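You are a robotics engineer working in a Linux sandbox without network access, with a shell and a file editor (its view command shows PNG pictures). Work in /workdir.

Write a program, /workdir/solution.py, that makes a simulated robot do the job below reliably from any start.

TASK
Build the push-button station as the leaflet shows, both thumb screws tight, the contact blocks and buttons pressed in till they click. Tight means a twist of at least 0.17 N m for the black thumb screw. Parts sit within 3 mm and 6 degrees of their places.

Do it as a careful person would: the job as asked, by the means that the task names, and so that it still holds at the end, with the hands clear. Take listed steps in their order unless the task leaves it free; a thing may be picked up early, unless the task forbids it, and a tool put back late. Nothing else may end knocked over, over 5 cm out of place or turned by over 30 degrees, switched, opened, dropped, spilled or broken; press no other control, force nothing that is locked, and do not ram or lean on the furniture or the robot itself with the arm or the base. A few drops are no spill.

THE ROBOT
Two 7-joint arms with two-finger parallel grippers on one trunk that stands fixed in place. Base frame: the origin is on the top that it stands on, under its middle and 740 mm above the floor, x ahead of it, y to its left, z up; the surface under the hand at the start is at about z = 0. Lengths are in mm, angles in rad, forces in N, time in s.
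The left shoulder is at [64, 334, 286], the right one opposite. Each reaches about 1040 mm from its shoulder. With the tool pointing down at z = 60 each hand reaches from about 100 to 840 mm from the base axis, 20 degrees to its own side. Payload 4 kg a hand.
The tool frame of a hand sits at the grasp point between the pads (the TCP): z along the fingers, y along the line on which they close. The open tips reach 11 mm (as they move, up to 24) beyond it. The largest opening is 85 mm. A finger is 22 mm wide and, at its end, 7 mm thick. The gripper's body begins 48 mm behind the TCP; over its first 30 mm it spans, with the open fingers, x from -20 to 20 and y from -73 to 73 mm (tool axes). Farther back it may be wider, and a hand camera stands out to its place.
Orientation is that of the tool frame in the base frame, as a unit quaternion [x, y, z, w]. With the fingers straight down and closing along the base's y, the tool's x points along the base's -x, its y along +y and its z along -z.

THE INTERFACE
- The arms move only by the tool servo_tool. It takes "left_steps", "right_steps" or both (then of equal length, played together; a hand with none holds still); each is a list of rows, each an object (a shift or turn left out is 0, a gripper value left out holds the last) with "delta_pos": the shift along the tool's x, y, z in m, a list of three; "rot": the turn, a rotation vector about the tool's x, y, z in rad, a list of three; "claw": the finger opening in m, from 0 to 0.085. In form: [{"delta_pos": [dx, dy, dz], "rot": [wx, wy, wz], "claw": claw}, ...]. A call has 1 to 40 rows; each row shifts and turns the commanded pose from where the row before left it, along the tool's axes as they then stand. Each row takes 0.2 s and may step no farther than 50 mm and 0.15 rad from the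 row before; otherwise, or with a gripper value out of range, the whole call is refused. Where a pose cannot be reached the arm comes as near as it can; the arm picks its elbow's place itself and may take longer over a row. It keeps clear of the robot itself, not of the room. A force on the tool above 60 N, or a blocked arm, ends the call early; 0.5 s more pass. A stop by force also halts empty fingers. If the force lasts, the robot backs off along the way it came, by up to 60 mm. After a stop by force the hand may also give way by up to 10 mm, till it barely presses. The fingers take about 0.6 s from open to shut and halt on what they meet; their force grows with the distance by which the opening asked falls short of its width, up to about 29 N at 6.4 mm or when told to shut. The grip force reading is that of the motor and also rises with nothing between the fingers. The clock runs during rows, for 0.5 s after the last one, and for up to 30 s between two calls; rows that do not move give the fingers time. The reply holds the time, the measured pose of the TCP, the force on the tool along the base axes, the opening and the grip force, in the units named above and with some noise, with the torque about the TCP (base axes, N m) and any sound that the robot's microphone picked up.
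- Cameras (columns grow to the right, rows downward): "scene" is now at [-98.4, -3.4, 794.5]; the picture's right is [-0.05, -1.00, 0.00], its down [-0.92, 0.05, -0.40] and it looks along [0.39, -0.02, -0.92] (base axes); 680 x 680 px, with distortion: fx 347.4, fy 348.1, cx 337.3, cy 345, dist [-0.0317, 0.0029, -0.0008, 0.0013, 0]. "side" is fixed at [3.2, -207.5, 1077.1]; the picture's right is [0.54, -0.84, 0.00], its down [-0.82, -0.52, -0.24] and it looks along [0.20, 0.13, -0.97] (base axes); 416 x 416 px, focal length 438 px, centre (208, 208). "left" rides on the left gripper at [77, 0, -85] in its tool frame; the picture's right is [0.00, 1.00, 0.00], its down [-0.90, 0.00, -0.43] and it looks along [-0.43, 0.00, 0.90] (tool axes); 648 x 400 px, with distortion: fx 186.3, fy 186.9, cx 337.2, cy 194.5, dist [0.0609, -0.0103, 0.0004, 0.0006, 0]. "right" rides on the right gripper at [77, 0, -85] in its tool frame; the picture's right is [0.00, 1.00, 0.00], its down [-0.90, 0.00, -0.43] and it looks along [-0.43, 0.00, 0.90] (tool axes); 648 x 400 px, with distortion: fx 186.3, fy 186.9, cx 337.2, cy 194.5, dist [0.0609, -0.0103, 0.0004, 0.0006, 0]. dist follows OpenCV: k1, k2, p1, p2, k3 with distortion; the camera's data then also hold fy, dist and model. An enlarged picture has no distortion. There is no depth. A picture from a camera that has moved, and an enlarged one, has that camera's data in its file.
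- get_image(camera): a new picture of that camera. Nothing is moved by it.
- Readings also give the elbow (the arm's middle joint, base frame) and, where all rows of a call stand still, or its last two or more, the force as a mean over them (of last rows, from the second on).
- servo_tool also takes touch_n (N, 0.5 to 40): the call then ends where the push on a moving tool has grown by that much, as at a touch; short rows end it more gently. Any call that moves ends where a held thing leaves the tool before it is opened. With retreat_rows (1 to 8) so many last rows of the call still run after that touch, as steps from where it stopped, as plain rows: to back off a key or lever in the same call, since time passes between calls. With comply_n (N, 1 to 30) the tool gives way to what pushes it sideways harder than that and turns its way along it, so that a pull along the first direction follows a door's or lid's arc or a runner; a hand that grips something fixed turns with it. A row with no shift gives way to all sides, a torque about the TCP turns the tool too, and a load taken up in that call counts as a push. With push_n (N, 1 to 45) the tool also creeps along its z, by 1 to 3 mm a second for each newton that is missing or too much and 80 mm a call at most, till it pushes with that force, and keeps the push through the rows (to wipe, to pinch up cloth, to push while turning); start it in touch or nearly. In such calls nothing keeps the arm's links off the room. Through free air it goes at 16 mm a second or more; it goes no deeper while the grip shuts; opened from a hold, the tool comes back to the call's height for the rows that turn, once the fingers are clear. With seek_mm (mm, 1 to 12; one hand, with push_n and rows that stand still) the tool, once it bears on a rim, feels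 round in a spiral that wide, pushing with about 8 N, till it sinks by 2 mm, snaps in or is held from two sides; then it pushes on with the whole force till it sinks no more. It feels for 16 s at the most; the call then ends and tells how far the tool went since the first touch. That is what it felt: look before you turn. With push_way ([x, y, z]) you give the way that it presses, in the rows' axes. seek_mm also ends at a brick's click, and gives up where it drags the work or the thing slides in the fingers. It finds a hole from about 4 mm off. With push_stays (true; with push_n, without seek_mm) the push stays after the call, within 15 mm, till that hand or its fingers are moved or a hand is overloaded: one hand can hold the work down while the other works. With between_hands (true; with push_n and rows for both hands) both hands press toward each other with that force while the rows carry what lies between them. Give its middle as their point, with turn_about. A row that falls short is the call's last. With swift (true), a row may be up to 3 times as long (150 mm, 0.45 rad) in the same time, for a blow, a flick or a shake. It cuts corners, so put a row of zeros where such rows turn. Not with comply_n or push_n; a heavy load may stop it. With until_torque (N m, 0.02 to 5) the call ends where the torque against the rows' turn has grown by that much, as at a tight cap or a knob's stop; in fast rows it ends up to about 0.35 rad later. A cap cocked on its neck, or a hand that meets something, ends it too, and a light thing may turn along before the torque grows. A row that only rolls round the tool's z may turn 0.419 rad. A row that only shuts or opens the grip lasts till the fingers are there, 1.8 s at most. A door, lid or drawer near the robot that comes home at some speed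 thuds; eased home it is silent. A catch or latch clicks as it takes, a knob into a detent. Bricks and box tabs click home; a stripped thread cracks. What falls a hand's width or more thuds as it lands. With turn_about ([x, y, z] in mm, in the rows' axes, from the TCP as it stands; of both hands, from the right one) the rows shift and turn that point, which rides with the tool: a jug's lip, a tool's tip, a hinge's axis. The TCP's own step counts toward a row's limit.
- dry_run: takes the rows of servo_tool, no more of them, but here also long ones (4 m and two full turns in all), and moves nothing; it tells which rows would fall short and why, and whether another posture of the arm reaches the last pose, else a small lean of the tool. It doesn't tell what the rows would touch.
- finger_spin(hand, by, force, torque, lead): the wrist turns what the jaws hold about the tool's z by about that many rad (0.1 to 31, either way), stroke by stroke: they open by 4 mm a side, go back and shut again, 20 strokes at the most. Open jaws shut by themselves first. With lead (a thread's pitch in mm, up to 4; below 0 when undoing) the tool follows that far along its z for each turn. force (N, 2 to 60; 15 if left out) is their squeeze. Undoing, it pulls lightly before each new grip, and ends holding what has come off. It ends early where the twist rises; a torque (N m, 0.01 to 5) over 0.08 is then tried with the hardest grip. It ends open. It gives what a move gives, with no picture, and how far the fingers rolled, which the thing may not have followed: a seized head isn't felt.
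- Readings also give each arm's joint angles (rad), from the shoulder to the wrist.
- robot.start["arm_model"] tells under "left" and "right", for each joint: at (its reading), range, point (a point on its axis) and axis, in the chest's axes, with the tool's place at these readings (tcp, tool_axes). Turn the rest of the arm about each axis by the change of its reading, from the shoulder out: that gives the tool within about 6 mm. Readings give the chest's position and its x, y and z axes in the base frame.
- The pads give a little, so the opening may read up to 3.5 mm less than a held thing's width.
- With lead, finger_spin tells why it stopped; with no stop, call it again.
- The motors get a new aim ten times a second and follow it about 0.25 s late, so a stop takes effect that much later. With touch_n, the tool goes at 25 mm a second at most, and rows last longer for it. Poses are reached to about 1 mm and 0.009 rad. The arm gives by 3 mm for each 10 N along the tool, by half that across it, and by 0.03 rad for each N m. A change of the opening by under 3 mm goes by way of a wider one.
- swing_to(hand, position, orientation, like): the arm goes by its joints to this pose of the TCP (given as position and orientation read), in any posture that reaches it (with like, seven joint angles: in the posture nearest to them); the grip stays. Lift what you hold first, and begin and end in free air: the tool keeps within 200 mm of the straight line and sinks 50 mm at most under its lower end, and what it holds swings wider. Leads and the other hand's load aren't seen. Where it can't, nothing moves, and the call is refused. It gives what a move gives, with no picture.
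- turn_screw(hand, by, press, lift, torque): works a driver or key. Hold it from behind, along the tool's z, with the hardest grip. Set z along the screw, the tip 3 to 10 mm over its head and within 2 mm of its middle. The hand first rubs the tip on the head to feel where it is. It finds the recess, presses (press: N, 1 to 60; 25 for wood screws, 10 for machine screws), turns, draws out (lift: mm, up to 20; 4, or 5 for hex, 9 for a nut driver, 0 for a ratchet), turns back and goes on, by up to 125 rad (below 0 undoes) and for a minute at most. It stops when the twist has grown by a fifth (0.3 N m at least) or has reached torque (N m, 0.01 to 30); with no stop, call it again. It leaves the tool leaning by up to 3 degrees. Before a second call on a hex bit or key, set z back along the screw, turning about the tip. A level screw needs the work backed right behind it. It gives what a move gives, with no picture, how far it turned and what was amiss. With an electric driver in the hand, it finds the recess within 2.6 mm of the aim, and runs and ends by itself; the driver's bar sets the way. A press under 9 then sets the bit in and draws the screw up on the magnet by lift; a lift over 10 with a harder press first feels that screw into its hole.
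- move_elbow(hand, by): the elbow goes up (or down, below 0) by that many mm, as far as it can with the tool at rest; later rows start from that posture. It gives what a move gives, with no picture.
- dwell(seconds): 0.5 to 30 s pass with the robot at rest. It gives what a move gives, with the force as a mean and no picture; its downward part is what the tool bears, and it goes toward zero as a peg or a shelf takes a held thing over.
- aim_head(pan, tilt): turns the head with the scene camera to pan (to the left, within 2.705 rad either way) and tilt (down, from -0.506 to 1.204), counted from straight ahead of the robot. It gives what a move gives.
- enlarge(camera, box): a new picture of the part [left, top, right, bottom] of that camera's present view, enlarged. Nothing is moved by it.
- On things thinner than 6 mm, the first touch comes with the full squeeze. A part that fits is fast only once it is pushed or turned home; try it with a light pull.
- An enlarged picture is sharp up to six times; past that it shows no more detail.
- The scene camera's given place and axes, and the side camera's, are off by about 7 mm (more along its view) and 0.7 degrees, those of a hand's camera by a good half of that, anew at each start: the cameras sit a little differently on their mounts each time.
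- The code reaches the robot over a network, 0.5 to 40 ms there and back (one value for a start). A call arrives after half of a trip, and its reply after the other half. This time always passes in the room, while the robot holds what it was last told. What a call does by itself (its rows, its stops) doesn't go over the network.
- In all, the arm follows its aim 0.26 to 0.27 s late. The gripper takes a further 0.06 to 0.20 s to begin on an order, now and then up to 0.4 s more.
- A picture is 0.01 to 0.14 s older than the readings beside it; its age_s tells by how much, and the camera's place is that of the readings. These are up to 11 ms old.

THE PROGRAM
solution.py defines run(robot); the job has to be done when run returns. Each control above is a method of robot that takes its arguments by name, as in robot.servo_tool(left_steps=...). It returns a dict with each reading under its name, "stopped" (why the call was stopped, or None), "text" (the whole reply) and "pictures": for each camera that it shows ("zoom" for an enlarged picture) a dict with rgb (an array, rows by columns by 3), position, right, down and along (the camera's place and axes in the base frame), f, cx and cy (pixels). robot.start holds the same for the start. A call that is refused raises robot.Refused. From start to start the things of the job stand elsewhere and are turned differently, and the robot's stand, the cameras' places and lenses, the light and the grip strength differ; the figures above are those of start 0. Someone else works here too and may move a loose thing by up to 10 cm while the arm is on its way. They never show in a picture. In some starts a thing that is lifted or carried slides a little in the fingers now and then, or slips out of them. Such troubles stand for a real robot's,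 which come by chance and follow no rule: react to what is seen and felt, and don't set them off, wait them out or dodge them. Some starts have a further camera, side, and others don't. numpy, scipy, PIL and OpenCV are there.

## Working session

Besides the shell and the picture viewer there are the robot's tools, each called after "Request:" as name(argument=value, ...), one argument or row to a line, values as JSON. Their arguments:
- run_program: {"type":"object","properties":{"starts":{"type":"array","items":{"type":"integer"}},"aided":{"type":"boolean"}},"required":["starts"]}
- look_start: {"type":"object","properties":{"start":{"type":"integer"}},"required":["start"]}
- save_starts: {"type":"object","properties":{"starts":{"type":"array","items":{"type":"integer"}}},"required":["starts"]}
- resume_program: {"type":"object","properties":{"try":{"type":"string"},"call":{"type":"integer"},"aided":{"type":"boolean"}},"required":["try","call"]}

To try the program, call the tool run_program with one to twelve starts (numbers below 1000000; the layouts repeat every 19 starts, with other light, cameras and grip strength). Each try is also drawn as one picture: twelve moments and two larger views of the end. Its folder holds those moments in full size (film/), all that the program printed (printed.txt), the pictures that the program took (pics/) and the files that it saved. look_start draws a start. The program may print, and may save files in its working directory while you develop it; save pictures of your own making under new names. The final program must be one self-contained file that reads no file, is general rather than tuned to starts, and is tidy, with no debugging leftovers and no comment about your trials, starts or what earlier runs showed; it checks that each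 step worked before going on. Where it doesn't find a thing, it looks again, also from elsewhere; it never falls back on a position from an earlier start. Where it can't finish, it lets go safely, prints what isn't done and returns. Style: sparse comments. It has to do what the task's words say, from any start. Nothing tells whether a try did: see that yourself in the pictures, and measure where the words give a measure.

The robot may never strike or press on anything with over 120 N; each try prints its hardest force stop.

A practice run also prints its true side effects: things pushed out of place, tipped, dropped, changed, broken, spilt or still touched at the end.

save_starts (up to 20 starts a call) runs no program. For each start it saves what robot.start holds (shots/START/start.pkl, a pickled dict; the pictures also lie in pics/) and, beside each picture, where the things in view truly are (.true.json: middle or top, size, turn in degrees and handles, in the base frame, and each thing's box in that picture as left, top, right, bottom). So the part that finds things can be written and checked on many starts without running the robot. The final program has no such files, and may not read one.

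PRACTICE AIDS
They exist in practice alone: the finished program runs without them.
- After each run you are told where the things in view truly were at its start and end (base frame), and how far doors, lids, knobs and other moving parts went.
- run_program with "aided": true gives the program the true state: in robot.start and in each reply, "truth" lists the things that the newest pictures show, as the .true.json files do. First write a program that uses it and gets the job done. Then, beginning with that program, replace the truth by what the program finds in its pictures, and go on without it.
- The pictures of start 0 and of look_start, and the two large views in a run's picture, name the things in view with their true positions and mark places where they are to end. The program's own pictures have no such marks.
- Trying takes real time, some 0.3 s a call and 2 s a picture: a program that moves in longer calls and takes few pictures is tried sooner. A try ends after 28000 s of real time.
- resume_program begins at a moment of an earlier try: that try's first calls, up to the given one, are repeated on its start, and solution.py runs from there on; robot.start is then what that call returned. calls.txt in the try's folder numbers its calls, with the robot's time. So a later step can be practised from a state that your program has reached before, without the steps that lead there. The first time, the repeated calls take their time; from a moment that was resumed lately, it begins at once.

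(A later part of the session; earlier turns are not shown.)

Request:
run_program(
  starts=[300,301,303,305],
)

```text
start 300: the program ran to its end; ended at 1073 s after 476 calls; force stops 0; side effects: none; picture: runs/036_start300/film.png
truly, at the start (base frame, mm): station box middle [303.0, 20.0, 25.0], turned 1.0 degrees; station cover middle [409.0, 435.0, 17.0], turned -60.0 degrees; green legend plate middle [271.0, -159.0, 22.0], turned -90.0 degrees; red legend plate middle [271.0, -227.0, 22.0], turned -90.0 degrees; blue legend plate middle [271.0, -91.0, 22.0], turned -90.0 degrees; green contact block middle [404.0, 216.0, 22.0], turned -27.0 degrees; red contact block middle [231.0, 255.0, 27.0], turned 139.0 degrees; green contact block middle [199.0, 199.0, 17.0], turned 146.0 degrees; black thumb screw middle [166.0, 435.0, 9.0], turned 142.0 degrees; black thumb screw middle [214.0, 109.0, 16.0], turned -24.0 degrees; green push button middle [187.0, -100.0, 17.0], turned 29.0 degrees; red push button middle [414.0, -94.0, 35.0], turned -132.0 degrees; blue push button middle [224.0, -297.0, 17.0], turned -72.0 degrees; button board middle [325.0, -159.0, 16.0], turned -90.0 degrees; button station leaflet middle [569.0, 73.0, 133.0], turned -92.0 degrees; contact board middle [319.0, 350.0, 13.0], turned -90.0 degrees
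truly, at the end (base frame, mm): station box middle [303.0, 20.0, 25.0], turned 1.0 degrees; station cover middle [409.0, 435.0, 17.0], turned -60.0 degrees; green legend plate middle [271.0, -159.0, 22.0], turned -90.0 degrees; red legend plate middle [271.0, -227.0, 22.0], turned -90.0 degrees; blue legend plate middle [271.0, -91.0, 22.0], turned -90.0 degrees; green contact block middle [404.0, 216.0, 22.0], turned -27.0 degrees; red contact block middle [231.0, 255.0, 27.0], turned 139.0 degrees; green contact block middle [255.0, 14.0, 25.0], turned -179.0 degrees; black thumb screw middle [166.0, 435.0, 9.0], turned 142.0 degrees; black thumb screw middle [214.0, 109.0, 16.0], turned -24.0 degrees; green push button middle [187.0, -100.0, 17.0], turned 29.0 degrees; red push button middle [414.0, -94.0, 35.0], turned -132.0 degrees; blue push button middle [224.0, -297.0, 17.0], turned -72.0 degrees
96 ['left green block'] _sab3: Trouble("the box doesn't stand as it did")
155 ['left green block'] _sab3: Trouble('the right hand was stopped: stopped in row 2 (right hand): the held thing left the tool; the commanded pose is now the measured one')
Not done: left green block, right green block, middle red block, cover, left screw, right screw, left green plate, middle red plate, right blue plate, left green button, right blue button, middle red button

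start 301: the program ran to its end; ended at 3745 s after 1982 calls; force stops 0; side effects: none; picture: runs/036_start301/film.png
truly, at the start (base frame, mm): station box middle [233.0, 91.0, 25.0], turned -83.0 degrees; station cover middle [232.0, 502.0, 7.0], turned -2.0 degrees; green legend plate middle [207.0, -184.0, 22.0], turned -88.0 degrees; red legend plate middle [210.0, -252.0, 22.0], turned -88.0 degrees; blue legend plate middle [204.0, -117.0, 22.0], turned -88.0 degrees; green contact block middle [156.0, 300.0, 22.0], turned 90.0 degrees; red contact block middle [340.0, 111.0, 17.0], turned 108.0 degrees; green contact block middle [158.0, 367.0, 23.0], turned 42.0 degrees; black thumb screw middle [306.0, 413.0, 26.0], turned 56.0 degrees; black thumb screw middle [394.0, 300.0, 16.0], turned -120.0 degrees; green push button middle [412.0, -177.0, 17.0], turned -158.0 degrees; red push button middle [403.0, -27.0, 25.0], turned 177.0 degrees; blue push button middle [123.0, 20.0, 17.0], turned -67.0 degrees; button station leaflet middle [560.0, 131.0, 133.0], turned -90.0 degrees; contact board middle [269.0, 350.0, 13.0], turned -90.0 degrees; button board middle [261.0, -182.0, 16.0], turned -88.0 degrees
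truly, at the end (base frame, mm): station box middle [261.0, 78.0, 25.0], turned -85.0 degrees; station cover middle [260.0, 78.0, 53.0], turned -85.0 degrees; green legend plate middle [299.0, 300.0, 15.0], turned 0.0 degrees; red legend plate middle [210.0, -252.0, 22.0], turned -88.0 degrees; blue legend plate middle [204.0, -117.0, 22.0], turned -88.0 degrees; green contact block middle [251.0, 126.0, 25.0], turned 95.0 degrees; red contact block middle [256.0, 78.0, 25.0], turned 95.0 degrees; green contact block middle [260.0, 30.0, 25.0], turned 95.0 degrees; black thumb screw middle [268.0, -9.0, 60.0], turned -44.0 degrees; black thumb screw middle [253.0, 165.0, 60.0], turned -160.0 degrees; green push button middle [412.0, -177.0, 17.0], turned -158.0 degrees; red push button middle [403.0, -27.0, 25.0], turned 177.0 degrees; blue push button middle [123.0, 20.0, 17.0], turned -67.0 degrees
294 ['cover'] _sab3: Trouble("the cover doesn't lie as it did")
498 ['left green plate'] _sab3: Trouble("the box doesn't stand as it did")
Not done: left green plate, middle red plate, right blue plate, left green button, right blue button, middle red button

start 303: the program ran to its end; ended at 3453 s after 1983 calls; force stops 0; side effects: none; picture: runs/036_start303/film.png
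truly, at the start (base frame, mm): station box middle [291.0, 27.0, 25.0], turned -25.0 degrees; station cover middle [406.0, 312.0, 17.0], turned 82.0 degrees; green legend plate middle [266.0, -260.0, 22.0], turned -90.0 degrees; red legend plate middle [266.0, -328.0, 22.0], turned -90.0 degrees; blue legend plate middle [266.0, -192.0, 22.0], turned -90.0 degrees; green contact block middle [201.0, 206.0, 17.0], turned -8.0 degrees; red contact block middle [165.0, -104.0, 17.0], turned 76.0 degrees; green contact block middle [210.0, 408.0, 17.0], turned -168.0 degrees; black thumb screw middle [153.0, 207.0, 16.0], turned -174.0 degrees; black thumb screw middle [196.0, 314.0, 16.0], turned -95.0 degrees; green push button middle [417.0, -393.0, 17.0], turned 157.0 degrees; red push button middle [462.0, -233.0, 15.0], turned -100.0 degrees; blue push button middle [412.0, -171.0, 27.0], turned 82.0 degrees; button station leaflet middle [614.0, 12.0, 133.0], turned -92.0 degrees; button board middle [319.0, -260.0, 16.0], turned -90.0 degrees; contact board middle [343.0, 257.0, 13.0], turned -90.0 degrees
truly, at the end (base frame, mm): station box middle [284.0, 44.0, 25.0], turned -30.0 degrees; station cover middle [284.0, 44.0, 53.0], turned -30.0 degrees; green legend plate middle [243.0, 70.0, 63.0], turned -30.0 degrees; red legend plate middle [285.0, 46.0, 63.0], turned -30.0 degrees; blue legend plate middle [326.0, 22.0, 63.0], turned -30.0 degrees; green contact block middle [240.0, 64.0, 25.0], turned -30.0 degrees; red contact block middle [282.0, 40.0, 25.0], turned 150.0 degrees; green contact block middle [323.0, 16.0, 25.0], turned -30.0 degrees; black thumb screw middle [209.0, 88.0, 60.0], turned 141.0 degrees; black thumb screw middle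 [359.0, 1.0, 60.0], turned -144.0 degrees; green push button middle [240.0, 64.0, 60.0], turned -23.0 degrees; red push button middle [282.0, 40.0, 68.0], turned -152.0 degrees; blue push button middle [323.0, 16.0, 60.0], turned 7.0 degrees
139 ['right green block'] _sab3: Trouble("the box doesn't stand as it did")
448 ['left green plate'] _sab3: Trouble("the box doesn't stand as it did")
498 ['left green plate'] _sab3: Trouble("the box doesn't stand as it did")
547 ['left green plate'] _sab3: Trouble('the fingers missed the green plate')
591 ['left green plate'] _sab3: Trouble("the box doesn't stand as it did")
644 ['left green plate'] _sab3: Trouble("the box doesn't stand as it did")
697 ['left green plate'] _sab3: Trouble("the box doesn't stand as it did")
889 ['left green button'] _sab3: Trouble("the box doesn't stand as it did")
The station is built.

start 305: the program ran to its end; ended at 2674 s after 1360 calls; force stops 0; side effects: none; picture: runs/036_start305/film.png
truly, at the start (base frame, mm): station box middle [290.0, -27.0, 25.0], turned -9.0 degrees; station cover middle [411.0, 317.0, 14.0], turned 137.0 degrees; green legend plate middle [274.0, -285.0, 22.0], turned -89.0 degrees; red legend plate middle [275.0, -353.0, 22.0], turned -89.0 degrees; blue legend plate middle [273.0, -217.0, 22.0], turned -89.0 degrees; green contact block middle [357.0, 166.0, 27.0], turned -111.0 degrees; red contact block middle [177.0, -171.0, 17.0], turned -79.0 degrees; green contact block middle [345.0, -142.0, 17.0], turned 179.0 degrees; black thumb screw middle [198.0, 339.0, 16.0], turned -90.0 degrees; black thumb screw middle [256.0, 381.0, 16.0], turned -180.0 degrees; green push button middle [422.0, -373.0, 27.0], turned -42.0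 degrees; red push button middle [208.0, -372.0, 25.0], turned -22.0 degrees; blue push button middle [344.0, -468.0, 17.0], turned 116.0 degrees; button station leaflet middle [577.0, -52.0, 133.0], turned -85.0 degrees; button board middle [328.0, -284.0, 16.0], turned -89.0 degrees; contact board middle [334.0, 191.0, 13.0], turned -89.0 degrees
truly, at the end (base frame, mm): station box middle [336.0, -83.0, 25.0], turned -121.0 degrees; station cover middle [336.0, -83.0, 53.0], turned -121.0 degrees; green legend plate middle [271.0, -318.0, 22.0], turned -85.0 degrees; red legend plate middle [277.0, -386.0, 22.0], turned -85.0 degrees; blue legend plate middle [264.0, -250.0, 22.0], turned -85.0 degrees; green contact block middle [307.0, -122.0, 25.0], turned 58.0 degrees; red contact block middle [332.0, -81.0, 25.0], turned -121.0 degrees; green contact block middle [357.0, -40.0, 25.0], turned 59.0 degrees; black thumb screw middle [381.0, -9.0, 60.0], turned 110.0 degrees; black thumb screw middle [291.0, -157.0, 65.0], turned 74.0 degrees; green push button middle [424.0, -396.0, 27.0], turned -37.0 degrees; red push button middle [208.0, -372.0, 25.0], turned -22.0 degrees; blue push button middle [344.0, -468.0, 17.0], turned 116.0 degrees
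318 ['right screw'] _sab3: Trouble("the box doesn't stand as it did")
395 ['right screw'] _sab3: Trouble("the box doesn't stand as it did")
397 [] recover: Trouble('there is no place to put the screw down')
547 ['right screw'] _sab3: Trouble('no screw can be found')
813 ['right screw'] _sab3: Trouble('the left hand was stopped: stopped in row 3 (left hand): the held thing left the tool; the commanded pose is now the measured one')
1254 ['right screw'] _sab3: Trouble('no screw can be found')
Not done: right screw, left green plate, middle red plate, right blue plate, left green button, right blue button, middle red button
```

```bash
cd /workdir && sed -n 1,75p runs/036_start300/log.txt | cut -c1-250
```

```text
   0      0 == begin left green block try 1
   9     21 furnish [735.  561.5  61.3 768.9] box [306.1  26.3  -0. ] t0.0 y0.7 0.85 ['leaflet [482.6  83.1   0. ] t63.0 y-92.5', 'contact board [324.8 356.8   0. ] t0.0 y-90.2', 'button board [ 326.1 -152.2   -0. ] t0.0 y-90.8']
  21     52 calibrate left v7 [302.8  20.2   0. ] t0.0 y1.0 [ 3.9 -1.3  2.4] [ 0.   0.9 -0.1] ['0.95', '0.82', '0.96', '0.96', '0.96', '0.63', '0.96', '0.87']
  34     95 calibrate right v11 [302.5  20.    0. ] t0.0 y0.7 [-0.2 -0.1 -1.1] [ 0.5  0.3 -0. ] ['0.94', '0.82', '0.99', '0.99', '0.69', '0.66', '0.99', '0.90']
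  40    100 furnish [728.3 572.3  66.6 761. ] box [302.6  20.1  -0. ] t0.0 y0.7 0.91 ['leaflet [478.6  76.9   0. ] t63.0 y-92.2', 'contact board [320.  351.2   0. ] t0.0 y-90.3', 'button board [ 323.  -159.3   -0. ] t0.0 y-90.5']
  40    100 == hunt  
  42    100 adopt scene v18 TAKEN green plate [ 270.3 -159.4   21.7] t0 s0.77 c790 sc1599
  43    100 adopt scene v19 TAKEN green block [402.9 215.5  24.7] t23 s0.87 c916 sc1556
  44    100 adopt scene v20 TAKEN green block [199.7 200.1  16.7] t0 s0.95 c925 sc1954
  45    100 adopt scene v21 TAKEN green button [ 186.4 -100.    17.2] t0 s0.87 c383 sc1196
  46    100 adopt scene v22 TAKEN red plate [ 269.6 -227.5   21.7] t0 s0.84 c849 sc1795
  47    100 adopt scene v23 TAKEN red block [231.9 256.1  26.7] t0 s0.91 c673 sc1617
  48    100 adopt scene v24 TAKEN red button [415.9 -94.9  30.2] t0 s0.71 c1167 sc1632
  49    100 adopt scene v25 TAKEN blue plate [270.9 -91.3  21.7] t0 s0.91 c795 sc1953
  50    100 adopt scene v26 TAKEN screw [214.  109.3  15.7] t3 s0.88 c445 sc664
  50    100 scan scene v17 [320.   0.   0.] gone [] missing ['cover', 'screw', 'blue button']
  52    100 adopt scene v28 TAKEN cover [409.3 435.1  18.6] t1 s0.96 c7425 sc13324
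  53    100 adopt scene v29 no screw [ 19.  302.4  15.6] t21 s0.45 c49 sc64
  54    100 adopt scene v30 no green block [231.7 257.   28.3] t98 s0.67 c0 sc99
  54    100 scan scene v27 [320. 330.   0.] gone [] missing ['screw', 'blue button']
  56    100 adopt scene v32 TAKEN blue button [ 222.3 -297.2   17.2] t0 s0.86 c465 sc1303
  56    100 scan scene v31 [ 320. -330.    0.] gone [] missing ['screw']
  58    100 adopt scene v34 no screw [ 18.7 309.7  15.2] t27 s0.71 c17 sc86
  59    100 adopt scene v35 no red block [234.9 257.9  27.9] t83 s0.63 c-5 sc70
  59    100 scan scene v33 [450. 400.   0.] gone [] missing ['screw']
  60    100 scan scene v36 [ 450. -400.    0.] gone [] missing ['screw']
  64    138 adopt left v38 no screw [216.2 407.1   8.9] t69 s0.26 c-270 sc-65
  65    138 adopt left v39 no green block [ 84.3 367.9  15. ] t89 s0.38 c306 sc172
  66    138 adopt left v40 TAKEN screw [166.7 435.1   8. ] t65 s0.90 c210 sc518
  66    138 scan left v37 [190. 430.   0.] gone [] missing []
  66    138 == end left green block part False done False real 232 cpu 50 peak 314 MB
  66    138 SABOTAGE belief [ 1.4 20.6  0. ] t0.0 y-10.2
  66    138 == begin left green block try 2
  66    138 PLAN green block right cost 1.6/0.0 w21.9+22 lean 0 slant 0 fit at [199.7 200.1  16.7] 1.1s
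  70    156 scan right v41 [199.7 200.1  16.7] gone [] missing []
  71    156 refresh v42 True green block [198.8 198.9  16.7] t0 s0.95 c890 sc1662 moved [-0.9 -1.2  0. ] t0 n1
  72    156 refresh v43 True red block [231.  254.9  26.7] t0 s0.98 c762 sc1648 moved [-0.9 -1.2  0. ] t0 n1
  72    156 PLAN green block right cost 0.7/0.0 w21.9+22 lean 0 slant 0 fit at [198.8 198.9  16.7] 0.9s
  73    156 == take 
  77    162 confirm v44 True s0.95 moved [-0.1 -0.2  0.1]
  86    172 trim 6 from [-1.  -0.6  1.1] to [0.15 0.33 0.54] 0.03deg
  90    176 in_hand v45 True change [-0.4  0.   0. ] [ 0.1 -0.2  0.1] vs nominal [-0.7  0.   0.6] [ 0.1 -0.2  0.1] ['0.95/732', '0.95/773'] w 22.0
  90    176 == deliver  left green block
  94    180 in_hand v46 True change [ 0. -0. -0.] [ 0.1 -0.5  0.1] vs nominal [-0.6  0.   0.5] [ 0.2 -0.7  0.2] ['0.95/752', '0.94/749'] w 22.0
  95    180 station v47 near False [0. 0. 0.] [0.12] [0.12]
  96    180 station v48 wide False [0. 0. 0.] [0.13] [0.11]
  96    180 TROUBLE the box doesn't stand as it did [85.0, 22.0]
  96    180 == recover
  99    184 == lay_aside 
 104    196 scan right v49 [ 550.1 -250.3   41.6] gone [] missing []
 107    200 touch left 5.9 [ 291.  -245.6   -0.1] t0.2 y9.6 F [-1.1 -0.2  1.1]
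 111    204 scan right v50 [ 550.2 -249.6   16.5] gone [] missing []
 112    204 refresh v51 True green block [ 550.3 -250.1   16.6] t0 s0.90 c803 sc1461 moved [ 0.1 -0.5  0.1] t0 n1
 112    204 == hunt 
 115    210 adopt scene v53 no cover [276.5  -4.1  30.9] t163 s0.28 c1135 sc652
 115    210 scan scene v52 [320.   0.   0.] gone [] missing []
 116    210 scan scene v54 [320. 330.   0.] gone [] missing []
 117    210 scan scene v55 [ 320. -330.    0.] gone [] missing []
 117    210 == review
 120    219 station v56 wide False [0. 0. 0.] [0.16] [0.12]
 123    226 find_station v58 [302.5  20.   -0. ] t0.0 y0.7
 126    234 station v59 wide True [-0.14  0.19  0.19] [0.96] [0.96]
 126    234 == begin left green block try 3
 126    234 PLAN green block right cost 1.5/0.0 w21.9+22 lean 0 slant 0 fit at [ 550.3 -250.1   16.6] 0.8s
 130    248 scan right v60 [ 550.3 -250.1   16.6] gone [] missing []
 131    248 refresh v61 True green block [ 550.5 -250.4   16.6] t0 s0.91 c809 sc1484 moved [ 0.2 -0.3 -0. ] t0 n1
 131    248 PLAN green block right cost 0.7/0.0 w21.9+22 lean 0 slant 0 fit at [ 550.5 -250.4   16.6] 0.8s
 132    248 == take 
 136    254 confirm v62 True s0.89 moved [-0.1  0.4  0.1]
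 142    260 trim 1 from [-0.1  1.1  1.2] to [-0.05 -0.09  0.26] 0.26deg
 146    264 in_hand v63 True change [-0. -0. -0.] [-0.2 -0.6 -0. ] vs nominal [-0.1 -0.   0.3] [-0.2 -0.6 -0. ] ['0.92/724', '0.91/707'] w 22.0
 146    264 == deliver  left green block
 152    276 in_hand v64 True change [0.8 0.1 1.5] [ 0.1 -0.5  0. ] vs nominal [0.7 0.1 1.8] [-0.1 -1.   0. ] ['0.83/399', '0.94/431'] w 22.0
 153    276 station v65 near True [-0.02 -0.36 -0.17] [0.93] [0.93]
 155    280 TROUBLE the right hand was stopped: stopped in row 2 (right hand): the held thing left the tool; the commanded pose is now the measured one [85.0, 0.0]
```

```bash
cd /workdir && for r in runs/036_start301 runs/036_start303 runs/036_start305; do echo "== $r"; grep -n -E "TROUBLE|SABOTAGE|find_station|station v[0-9]+ wide False|== (review|fasten|drag|hand_over)" $r/log.txt | cut -c1-170 | head -50; done
```

```text
== runs/036_start301
60: 140    244 == fasten left green block
133: 294    470 TROUBLE the cover doesn't lie as it did [80.0, 34.0]
140: 303    478 == review
207: 419    905 == hand_over 
233: 469   1187 SABOTAGE belief [-11.6 -17.8   0. ] t0.0 y-1.4
248: 498   1222 station v128 wide False [0. 0. 0.] [0.3, 0.18] [0.21, 0.13]
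249: 498   1222 TROUBLE the box doesn't stand as it did [12.2, 34.6]
262: 518   1247 == review
263: 521   1264 station v137 wide False [0. 0. 0.] [0.12, 0.25] [0.07, 0.18]
264: 524   1272 find_station v139 [238.   57.6  -0. ] t0.0 y-82.7
== runs/036_start303
45:  97    173 == fasten left green block
53: 112    196 SABOTAGE belief [-43.4  -3.4   0. ] t0.0 y10.4
66: 139    231 station v51 wide False [0. 0. 0.] [0.14] [0.13]
67: 139    231 TROUBLE the box doesn't stand as it did [0.0, 22.0]
80: 159    259 == review
81: 162    270 station v60 wide False [0. 0. 0.] [0.23] [0.19]
82: 165    278 find_station v62 [290.6  27.4  -0. ] t0.0 y-24.9
123: 257    394 == fasten middle red block
203: 420    968 SABOTAGE belief [-37.2 -24.9   0. ] t0.0 y-0.6
218: 448   1003 station v115 wide False [0. 0. 0.] [0.1, 0.16] [0.09, 0.13]
219: 448   1003 TROUBLE the box doesn't stand as it did [11.8, 33.1]
232: 468   1033 == review
233: 471   1049 station v124 wide False [0. 0. 0.] [0.07, 0.41] [0.07, 0.37]
234: 474   1058 find_station v126 [247.3  19.6  -0. ] t0.0 y-25.7
235: 477   1067 station v127 wide False [0. 0. 0.] [0.19, 0.27] [0.02, 0.38]
248: 498   1095 station v134 wide False [0. 0. 0.] [0.05, 0.19] [0.09, 0.13]
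249: 498   1095 TROUBLE the box doesn't stand as it did [12.0, 33.1]
262: 518   1125 == review
263: 521   1141 station v143 wide False [0. 0. 0.] [0.22, 0.24] [0.02, 0.38]
264: 524   1150 find_station v145 [247.3  19.6  -0. ] t0.0 y-25.7
265: 527   1160 station v146 wide False [0. 0. 0.] [0.21, 0.24] [0.06, 0.38]
274: 547   1184 TROUBLE the fingers missed the green plate [33.9, 33.1]
283: 558   1194 == review
284: 561   1211 station v156 wide False [0. 0. 0.] [0.18, 0.28] [0.02, 0.37]
285: 564   1220 find_station v158 [247.3  19.6  -0. ] t0.0 y-25.7
286: 567   1229 station v159 wide False [0. 0. 0.] [0.06, 0.38] [0.04, 0.39]
299: 591   1260 station v166 wide False [0. 0. 0.] [0.05, 0.21] [0.0, 0.17]
300: 591   1260 TROUBLE the box doesn't stand as it did [12.0, 33.1]
313: 611   1290 == review
314: 614   1304 station v175 wide False [0. 0. 0.] [0.05, 0.4] [0.05, 0.38]
315: 617   1313 find_station v177 [247.3  19.6  -0. ] t0.0 y-25.7
316: 620   1322 station v178 wide False [0. 0. 0.] [0.02, 0.4] [0.03, 0.36]
329: 644   1352 station v185 wide False [0. 0. 0.] [0.08, 0.19] [0.09, 0.16]
330: 644   1352 TROUBLE the box doesn't stand as it did [11.7, 33.1]
343: 664   1382 == review
344: 667   1399 station v194 wide False [0. 0. 0.] [0.18, 0.27] [0.03, 0.36]
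345: 670   1408 find_station v196 [247.3  19.6  -0. ] t0.0 y-25.7
346: 673   1417 station v197 wide False [0. 0. 0.] [0.21, 0.23] [0.03, 0.37]
359: 697   1447 station v204 wide False [0. 0. 0.] [0.06, 0.2] [0.08, 0.16]
360: 697   1447 TROUBLE the box doesn't stand as it did [12.0, 33.1]
373: 717   1477 == review
374: 720   1493 station v213 wide False [0. 0. 0.] [0.17, 0.25] [0.02, 0.37]
375: 723   1502 find_station v215 [278.4  33.2  -0. ] t0.0 y-25.3
438: 865   1694 SABOTAGE belief [33.8 42.2  0. ] t0.0 y-14.1
451: 889   1726 station v253 wide False [0. 0. 0.] [0.09, 0.15] [0.09, 0.1]
452: 889   1726 TROUBLE the box doesn't stand as it did [24.1, 29.9]
473: 917   1769 == review
474: 920   1791 station v270 wide False [0. 0. 0.] [0.18, 0.12] [0.11, 0.08]
475: 923   1799 find_station v272 [276.9  35.8   0. ] t0.0 y-25.9
846:1807   3201 == fasten left green button
== runs/036_start305
43:  93    172 == fasten left green block
153: 313    635 SABOTAGE belief [ 2.  36.9  0. ] t0.0 y-4.1
155: 313    635 == fasten right screw
157: 318    645 station v86 wide False [0. 0. 0.] [0.08, 0.14] [0.04, 0.14]
158: 318    645 TROUBLE the box doesn't stand as it did [61.4, 40.5]
167: 327    655 == review
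168: 330    668 station v93 wide False [0. 0. 0.] [0.18, 0.12] [0.07, 0.12]
169: 333    676 find_station v95 [252.1 -21.9  -0. ] t0.0 y-8.5
170: 336    684 station v96 wide False [0. 0. 0.] [0.81, 0.45] [0.64, 0.48]
208: 395    778 station v130 wide False [0. 0. 0.] [0.09, 0.09] [0.06, 0.08]
209: 395    778 TROUBLE the box doesn't stand as it did [22.9, 85.0]
212: 397    781 TROUBLE there is no place to put the screw down [22.9, 85.0]
226: 413    795 == review
227: 416    818 station v140 wide False [0. 0. 0.] [0.08, 0.11] [0.05, 0.1]
228: 419    826 find_station v142 [252.1 -21.9  -0. ] t0.0 y-8.5
229: 422    836 station v143 wide False [0. 0. 0.] [0.07, 0.11] [0.06, 0.09]
311: 547   1120 TROUBLE no screw can be found [85.3, 85.0]
363: 627   1270 == review
364: 630   1291 station v280 wide False [0. 0. 0.] [0.06, 0.11] [0.06, 0.09]
365: 633   1300 find_station v282 [252.1 -21.9  -0. ] t0.0 y-8.5
366: 636   1309 station v283 wide False [0. 0. 0.] [0.08, 0.1] [0.06, 0.09]
498: 813   1625 TROUBLE the left hand was stopped: stopped in row 3 (left hand): the held thing left the tool; the commanded pose is now the measured one [0.0, 60.0]
517: 832   1631 == review
518: 835   1670 station v426 wide False [0. 0. 0.] [0.08, 0.09] [0.08, 0.09]
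519: 838   1679 find_station v428 [252.1 -21.9  -0. ] t0.0 y-8.5
520: 841   1688 station v429 wide False [0. 0. 0.] [0.07, 0.09] [0.07, 0.09]
812:1254   2459 TROUBLE no screw can be found [85.3, 84.9]
869:1349   2629 == review
870:1353   2648 station v785 wide False [0. 0. 0.] [0.07, 0.09] [0.07, 0.07]
871:1356   2657 find_station v787 [252.1 -21.9  -0. ] t0.0 y-8.5
872:1359   2666 station v788 wide False [0. 0. 0.] [0.07, 0.09] [0.07, 0.09]
```

```bash
cd /workdir && sed -n 75,150p runs/036_start300/log.txt | cut -c1-230
```

```text
 155    280 TROUBLE the right hand was stopped: stopped in row 2 (right hand): the held thing left the tool; the commanded pose is now the measured one [85.0, 0.0]
 155    280 == recover
 159    284 == hunt 
 161    288 scan scene v66 [320.   0.   0.] gone [] missing ['green block']
 163    288 adopt scene v68 no green button [ 17.8 310.7  19.5] t159 s0.39 c20 sc81
 164    288 adopt scene v69 no red block [236.4 260.9  19.9] t90 s0.89 c34 sc235
 164    288 scan scene v67 [320. 330.   0.] gone [] missing ['green block']
 165    288 scan scene v70 [ 320. -330.    0.] gone [] missing ['green block']
 167    288 adopt scene v72 no green block [ 29.2 317.7  15. ] t90 s0.85 c-15 sc95
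 168    288 adopt scene v73 no red block [233.6 258.2  23.8] t107 s0.61 c14 sc122
 168    288 scan scene v71 [450. 400.   0.] gone [] missing ['green block']
 169    288 scan scene v74 [ 450. -400.    0.] gone [] missing ['green block']
 178    302 search_station green block v81 ['green block [252.8  15.   30.1] t23 s0.89 c419 sc1090', 'green block [252.8  15.   30.1] t23 s0.89 c419 sc1090']
 178    302 == review
 181    308 station v82 wide True [0.44 0.34 0.21] [0.95] [0.95]
 181    308 == begin left green block try 4
 181    308 == examine 
 185    312 adopt left v84 no green button [232.1 -29.3  31.4] t70 s0.62 c-124 sc94
 185    312 scan left v83 [252.8  15.   30.1] gone [] missing []
 186    312 refresh v85 True green block [253.8  16.2  28.2] t21 s0.96 c530 sc1211 moved [ 1.1  1.2 -1.9] t21 n1
 190    325 adopt left v87 no green button [273.4 -29.4  27.4] t77 s0.33 c48 sc142
 190    325 scan left v86 [253.8  16.2  28.2] gone [] missing []
 191    325 refresh v88 True green block [251.9  14.8  29.6] t23 s0.95 c1099 sc1698 moved [-1.3 -1.3  2.6] t23 n2
 191    325 PLAN green block left cost 0.7/0.0 by [20.   0.3  0. ] 0 slant 0 drag at [252.5  14.9  30.8] 5.7s
 194    335 scan left v89 [252.5  14.9  30.8] gone [] missing []
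 195    335 refresh v90 True green block [251.9  14.7  29.8] t23 s0.94 c1086 sc1707 moved [-0.  -0.1  0. ] t23 n3
 195    335 PLAN green block left cost 0.6/0.0 by [20.   0.3  0. ] 0 slant 0 drag at [252.5  14.8  30.9] 6.5s
 196    335 == drag 
 201    349 touch left 6.8 [-49.5  -4.7  71.5] t0.2 y-179.8 F [ 0.4 -0.8  1.2]
 202    351 push 6  [-49.6  -4.3  71.1] t0.2 y-179.7 F [-0.3 -0.6  5.4] w 0.0 
 203    357 push 6  [-28.9  -4.   60. ] t0.2 y-179.6 F [-0.3 -1.   1.6] w 0.0 heard: snap
 206    360 station v91 wide True [-0.33  0.04  0.08] [0.97] [0.97]
 206    360 == end left green block part False done False real 557 cpu 99 peak 315 MB
 206    360 == begin left green block try 5
 206    360 == examine 
 210    373 adopt left v93 no green block [243.3 -34.1  26.1] t104 s0.57 c252 sc302
 211    373 adopt left v94 no green plate [269.   16.8  16.9] t159 s0.81 c98 sc488
 211    373 scan left v92 [264.5  15.   30.9] gone [] missing []
 212    373 refresh v95 True green block [254.   14.6  26.6] t0 s0.95 c649 sc1489 moved [-10.5  -0.4  -4.2] t0 n1
 216    388 adopt left v97 no green block [279.9 -18.9  33.6] t164 s0.43 c85 sc168
 216    388 scan left v96 [254.   14.6  26.6] gone [] missing []
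 217    388 refresh v98 True green block [254.2  13.8  25. ] t1 s0.91 c858 sc1394 moved [ 0.4 -0.4 -1.3] t0 n2
 217    388 PLAN green block left cost 0.4/0.0 by [12.   0.2  0. ] 0 slant 0 drag at [254.4  14.2  25.3] 8.0s
 220    401 scan left v99 [254.4  14.2  25.3] gone [] missing []
 221    401 refresh v100 True green block [254.7  14.   25.1] t1 s0.95 c872 sc1429 moved [ 0.1 -0.1 -0.3] t0 n3
 221    401 PLAN green block left cost 0.4/0.0 by [12.   0.2  0. ] 0 slant 0 drag at [254.5  14.2  25. ] 6.5s
 222    401 == drag 
 228    416 touch left 7.7 [-48.4  -4.9  65.5] t0.1 y179.9 F [0.3 0.9 0.7]
 229    418 push 6  [-48.4  -4.9  65.5] t0.1 y179.8 F [-2.   1.   5.6] w 0.0 
 230    425 push 6  [-38.   -5.6  65.5] t0.3 y179.8 F [-4.4  0.2  5.5] w 0.0 
 231    426 push 1  [-36.   -5.1  65.3] t0.0 y179.9 F [-0.6  0.4  0.6] w 0.0 
 234    429 station v101 wide True [-0.07 -0.03 -0.05] [0.96] [0.96]
 234    429 == end left green block part False done False real 656 cpu 124 peak 315 MB
 234    429 == begin left green block try 6
 234    429 == examine 
 238    442 adopt left v103 no green button [243.7 -28.7  30.5] t105 s0.60 c151 sc91
 238    442 scan left v102 [261.7  14.3  25. ] gone [] missing []
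 239    442 refresh v104 True green block [254.3  14.6  26.6] t0 s0.92 c738 sc1435 moved [-7.5  0.3  1.6] t0 n1
 243    455 adopt left v106 no green block [289.1 -38.4  22.9] t112 s0.54 c143 sc212
 243    455 scan left v105 [254.3  14.6  26.6] gone [] missing []
 244    455 refresh v107 True green block [254.3  14.1  24.9] t1 s0.92 c939 sc1493 moved [ 0.1 -0.5 -1.7] t1 n1
 244    455 PLAN green block left cost 0.4/0.0 by [12.   0.2  0. ] 0 slant 0 drag at [254.3  14.1  24.9] 10.0s
 247    469 scan left v108 [254.3  14.1  24.9] gone [] missing []
 248    469 refresh v109 True green block [255.2  14.3  26.6] t0 s0.84 c1051 sc1647 moved [0.8 0.1 1.7] t0 n2
 248    469 PLAN green block left cost 0.4/0.0 by [12.   0.2  0. ] 0 slant 0 drag at [255.2  14.2  26.6] 9.9s
 249    469 == drag 
 255    487 touch left 6.1 [-47.6  -5.8  65.4] t0.3 y-180.0 F [-0.2 -0.5  1.2]
 256    489 push 6  [-47.6  -5.8  65.4] t0.1 y-180.0 F [-0.6  1.1  5.4] w 0.0 
 257    496 push 6  [-37.5  -6.   65.4] t0.5 y179.9 F [-4.1  0.9  8.4] w 0.0 
 258    498 push 1  [-35.4  -6.3  65.6] t0.1 y-180.0 F [-0.5  0.1  1.1] w 0.0 
 261    500 station v110 wide True [ 0.03 -0.14 -0.03] [0.97] [0.97]
 261    500 == end left green block part False done False real 761 cpu 150 peak 315 MB
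 261    500 == begin left green block try 7
 261    500 == examine 
 265    513 adopt left v112 no green block [266.5 -31.7  33.2] t158 s0.55 c107 sc215
 265    513 scan left v111 [262.4  14.3  26.6] gone [] missing []
```

```bash
cd /workdir && sed -n 262,300p runs/036_start301/log.txt | cut -c1-230; echo; sed -n 845,870p runs/036_start303/log.txt | cut -c1-230; echo; sed -n 36,52p runs/036_start305/log.txt | cut -c1-230
```

```text
 518   1247 == review
 521   1264 station v137 wide False [0. 0. 0.] [0.12, 0.25] [0.07, 0.18]
 524   1272 find_station v139 [238.   57.6  -0. ] t0.0 y-82.7
 527   1282 station v140 wide True [-2.29  0.12 -0.13] [0.78, 0.51] [0.78, 0.51]
 527   1282 == begin left green plate try 2
 527   1282 PLAN green plate left cost 0.5/0.0 w11.8+22 lean 0 slant 0 fit at [374.9  99.6   4.9] 0.6s
 530   1289 scan left v141 [374.9  99.6   4.9] gone [] missing []
 531   1289 refresh v142 True green plate [374.7  99.4   4.9] t0 s0.99 c888 sc2106 moved [-0.2 -0.2 -0. ] t0 n1
 531   1289 PLAN green plate left cost 0.0/0.0 w11.8+22 lean 0 slant 0 fit at [374.7  99.4   4.9] 0.3s
 532   1289 == take 
 536   1293 confirm v143 True s0.99 moved [ 0.1 -0.1  0.2]
 544   1302 trim 6 from [-0.4 -0.3  0.5] to [-0.38 -0.26 -0.68] 0.22deg
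 548   1306 in_hand v144 True change [-0.3  0.   0.2] [-0.2  0.3 -0.1] vs nominal [-0.7  0.   0.5] [-0.2  0.3 -0.1] ['0.96/934', '0.96/953'] w 12.0
 548   1306 == deliver  left green plate
 552   1312 in_hand v145 True change [-0.  0. -0.] [-0.3  0.2  0. ] vs nominal [-0.8  0.1  0.5] [-0.4  0.6 -0.1] ['0.92/755', '0.94/765'] w 12.0
 553   1312 station v146 near True [0.04 0.1  0.06] [0.99, 0.53] [0.99, 0.53]
 560   1319 trim 5 from [-0.1 -0.3  0. ] to [ 0.08 -0.   -0.06] 0.17deg
 561   1321 push 4  [-48.1   1.9  60.3] t0.5 y0.1 F [0.2 0.4 2.4] w 12.0 
 562   1338 push 8 {'seek_mm': 3} [-48.9   3.5  60.2] t0.8 y-0.3 F [-1.3  0.6  8. ] w 12.0 the left tool went since the first touch: [1.7, 0.8, -0.1]
 563   1340 push 1  [-47.5   5.3  60.6] t0.6 y0.2 F [-1.9  0.2  1.4] w 12.0 
 566   1342 in_hand v147 True change [-0.   0.  -0.2] [-0.3 -0.2  0. ] vs nominal [-0.8  0.1  0.3] [-0.8  0.3 -0.1] ['0.93/785', '0.91/758'] w 12.0
 570   1345 in_hand v148 True change [-0.  0.  0.] [-0.2  0.3  0. ] vs nominal [-0.8  0.1  0.3] [-1.   0.6 -0. ] ['0.94/768', '0.96/778'] w 12.0
 571   1345 station v149 near True [-0.15  0.73 -0.08] [0.98, 0.54] [0.98, 0.54]
 575   1350 trim 2 from [0.8 0.2 0.2] to [ 0.03 -0.25 -0.17] 0.63deg
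 576   1352 push 4  [-48.    1.4  59.9] t0.3 y0.2 F [0.  0.2 2.3] w 12.0 
 577   1368 push 8 {'seek_mm': 3} [-44.7   1.8  59.9] t0.3 y-0.7 F [-0.9  0.4  7.8] w 12.0 the left tool went since the first touch: [0.6, -3.3, -0.1]
 578   1370 push 1  [-44.7  -0.1  60.1] t0.4 y0.4 F [0.6 0.4 2.2] w 12.0 
 581   1373 in_hand v150 True change [-0.   0.  -0.4] [-0.6  0.   0.1] vs nominal [-0.8  0.1 -0. ] [-1.6  0.6  0.1] ['0.95/837', '0.96/865'] w 12.0
 585   1376 in_hand v151 True change [ 0.   0.  -0.1] [-0.2  0.  -0. ] vs nominal [-0.8  0.2 -0.1] [-1.8  0.6  0.1] ['0.93/833', '0.96/880'] w 12.0
 586   1376 station v152 near True [ 0.93  1.43 -0.14] [0.89, 0.55] [0.89, 0.55]
 590   1380 trim 2 from [-0.4  1.  -0.2] to [-0.02 -0.14 -0.19] 0.44deg
 591   1382 push 4  [-47.4   1.1  60.3] t0.8 y-0.0 F [-0.3  0.3  2.5] w 12.0 
 592   1399 push 8 {'seek_mm': 3} [-48.8   2.5  60.3] t1.0 y-0.6 F [-1.2  0.4  8. ] w 12.0 the left tool went since the first touch: [1.7, 0.9, 0.0]
 593   1401 push 1  [-47.    4.   60.8] t0.9 y-0.1 F [-1.2  0.5  1.4] w 12.0 
 596   1403 in_hand v153 True change [ 0.  -0.  -0.1] [-0.1 -0.1 -0. ] vs nominal [-0.8  0.2 -0.2] [-1.9  0.6  0. ] ['0.96/898', '0.97/900'] w 12.0
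 600   1406 in_hand v154 True change [ 0.  0. -0.] [-0.1  0.1 -0. ] vs nominal [-0.8  0.2 -0.2] [-2.   0.7 -0. ] ['0.94/811', '0.96/845'] w 12.0
 601   1406 station v155 near True [ 0.08 -0.43 -0.1 ] [0.98, 0.52] [0.98, 0.52]
 606   1411 trim 3 from [-0.3 -0.5 -0. ] to [-0.17 -0.08  0.35] 0.36deg
 607   1414 push 4  [-47.5   1.5  60.2] t0.5 y-0.3 F [-0.2 -0.2  2.3] w 12.0 

1807   3201 == begin left green button try 3
1807   3201 == fasten left green button
1812   3217 station v438 near True [0.26 0.48 0.11] [1.0, 0.81] [1.0, 0.81]
1821   3226 trim 7 from [-0.4  0.3  0.4] to [-0.3  -0.04  0.28] 0.27deg
1822   3228 push 12  [-48.1  -4.4 105.4] t0.3 y29.7 F [-0.  -1.9  9.6] w 0.2 
1823   3230 push 25  [-48.   -5.1 100.5] t0.3 y29.7 F [-1.3 -6.1 22.1] w 0.2 heard: snap
1824   3232 push 1  [-48.6  -5.4 100.8] t0.1 y29.9 F [-0.  -0.8  3.4] w 0.2 
1825   3234 push 1  [-48.6  -5.4 100.8] t0.1 y29.9 F [ 0.  -0.3  1.5] w 0.2 
1828   3237 station v439 wide True [-0.14 -0.15 -0.02] [0.98, 0.93] [0.98, 0.93]
1829   3237 seat v440 green button s0.90 [-48.   -4.4  43.7] t0.6 y29.9
1829   3237 == end left green button part True done True real 7163 cpu 348 peak 378 MB
1829   3237 == begin right blue button try 1
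1829   3237 PLAN blue button right cost 0.9/0.0 w30.0+22 lean 0 slant 0 fit at [ 412.3 -170.7   27.2] 1.4s
1832   3245 scan right v441 [ 412.3 -170.7   27.2] gone [] missing []
1833   3245 refresh v442 True blue button [ 412.2 -170.7   27.2] t0 s0.93 c435 sc1425 moved [-0.1  0.   0. ] t0 n1
1834   3245 refresh v443 True red button [ 463.3 -234.2   13.2] t83 s0.76 c1040 sc1466 moved [ 0.5 -1.  -0.7] t83 n1
1834   3245 PLAN blue button right cost 0.4/0.0 w30.0+22 lean 0 slant 0 fit at [ 412.2 -170.7   27.2] 0.9s
1835   3245 == take 
1839   3250 confirm v444 True s0.93 moved [ 0.  -0.2  0. ]
1847   3259 trim 5 from [-0.2 -0.3  1.8] to [ 0.19 -0.16 -0.18] 0.47deg
1851   3263 in_hand v445 True change [-0.1  0.   0.1] [-0.1 -0.7  0. ] vs nominal [ 0.2  0.  -0.1] [-0.1 -0.5  0. ] ['0.90/865', '0.88/873'] w 30.0
1851   3263 == deliver  right blue button
1855   3270 in_hand v446 True change [-0.   0.   0.1] [-0.1  0.  -0. ] vs nominal [ 0.1  0.1 -0. ] [-0.3 -0.5 -0. ] ['0.85/939', '0.85/949'] w 30.0
1856   3270 station v447 near True [ 0.12 -0.56  0.04] [1.0, 0.91] [1.0, 0.91]
1864   3278 trim 5 from [-0.4 -1.  -0.8] to [-0.34  0.15  0.09] 0.17deg
1865   3282 push 2  [47.8 -4.3 56.8] t0.3 y-44.9 F [ 0.  -0.   0.3] w 30.0 

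  86    164 push 2  [-48.2  -4.9  10.5] t0.2 y-179.6 F [ 0.1  0.  -0.1] w 22.1 
  87    167 push 2  [-48.2  -4.9   9.1] t0.1 y-179.6 F [-0.1 -0.4  1.5] w 22.1 
  88    169 push 2  [-48.1  -4.9   9.1] t0.2 y-179.6 F [-0.2 -0.1  1.9] w 22.1 
  92    172 station v38 wide True [-0.56  0.04  0.  ] [0.94] [0.94]
  93    172 seat v39 green block s0.97 [-47.6  -4.5   9.9] t1.1 y-179.6
  93    172 == end left green block part True done False real 266 cpu 49 peak 313 MB
  93    172 == begin left green block try 3
  93    172 == fasten left green block
  98    184 station v40 near True [ 0.18 -0.04 -0.03] [0.95] [0.95]
 108    194 trim 8 from [0.2 0.1 0.7] to [0.01 0.04 0.29] 0.16deg
 109    196 push 12  [-47.8  -4.9  65.5] t0.0 y-179.4 F [-1.2  2.3 10.5] w 0.1 heard: snap
 110    198 push 1  [-47.8  -4.9  65.5] t0.0 y-179.4 F [-0.1  0.2  1.8] w 0.1 
 113    201 station v41 wide True [0.22 0.33 0.  ] [0.99] [0.99]
 114    201 seat v42 green block s0.86 [-47.   -4.7   8.5] t3.1 y180.0
 114    201 == end left green block part True done True real 298 cpu 51 peak 313 MB
 114    201 == begin right green block try 1
 114    201 PLAN green block left cost 1.3/0.0 w21.9+22 lean 0 slant 0 fit at [357.8 166.3  26.6] 0.4s
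```

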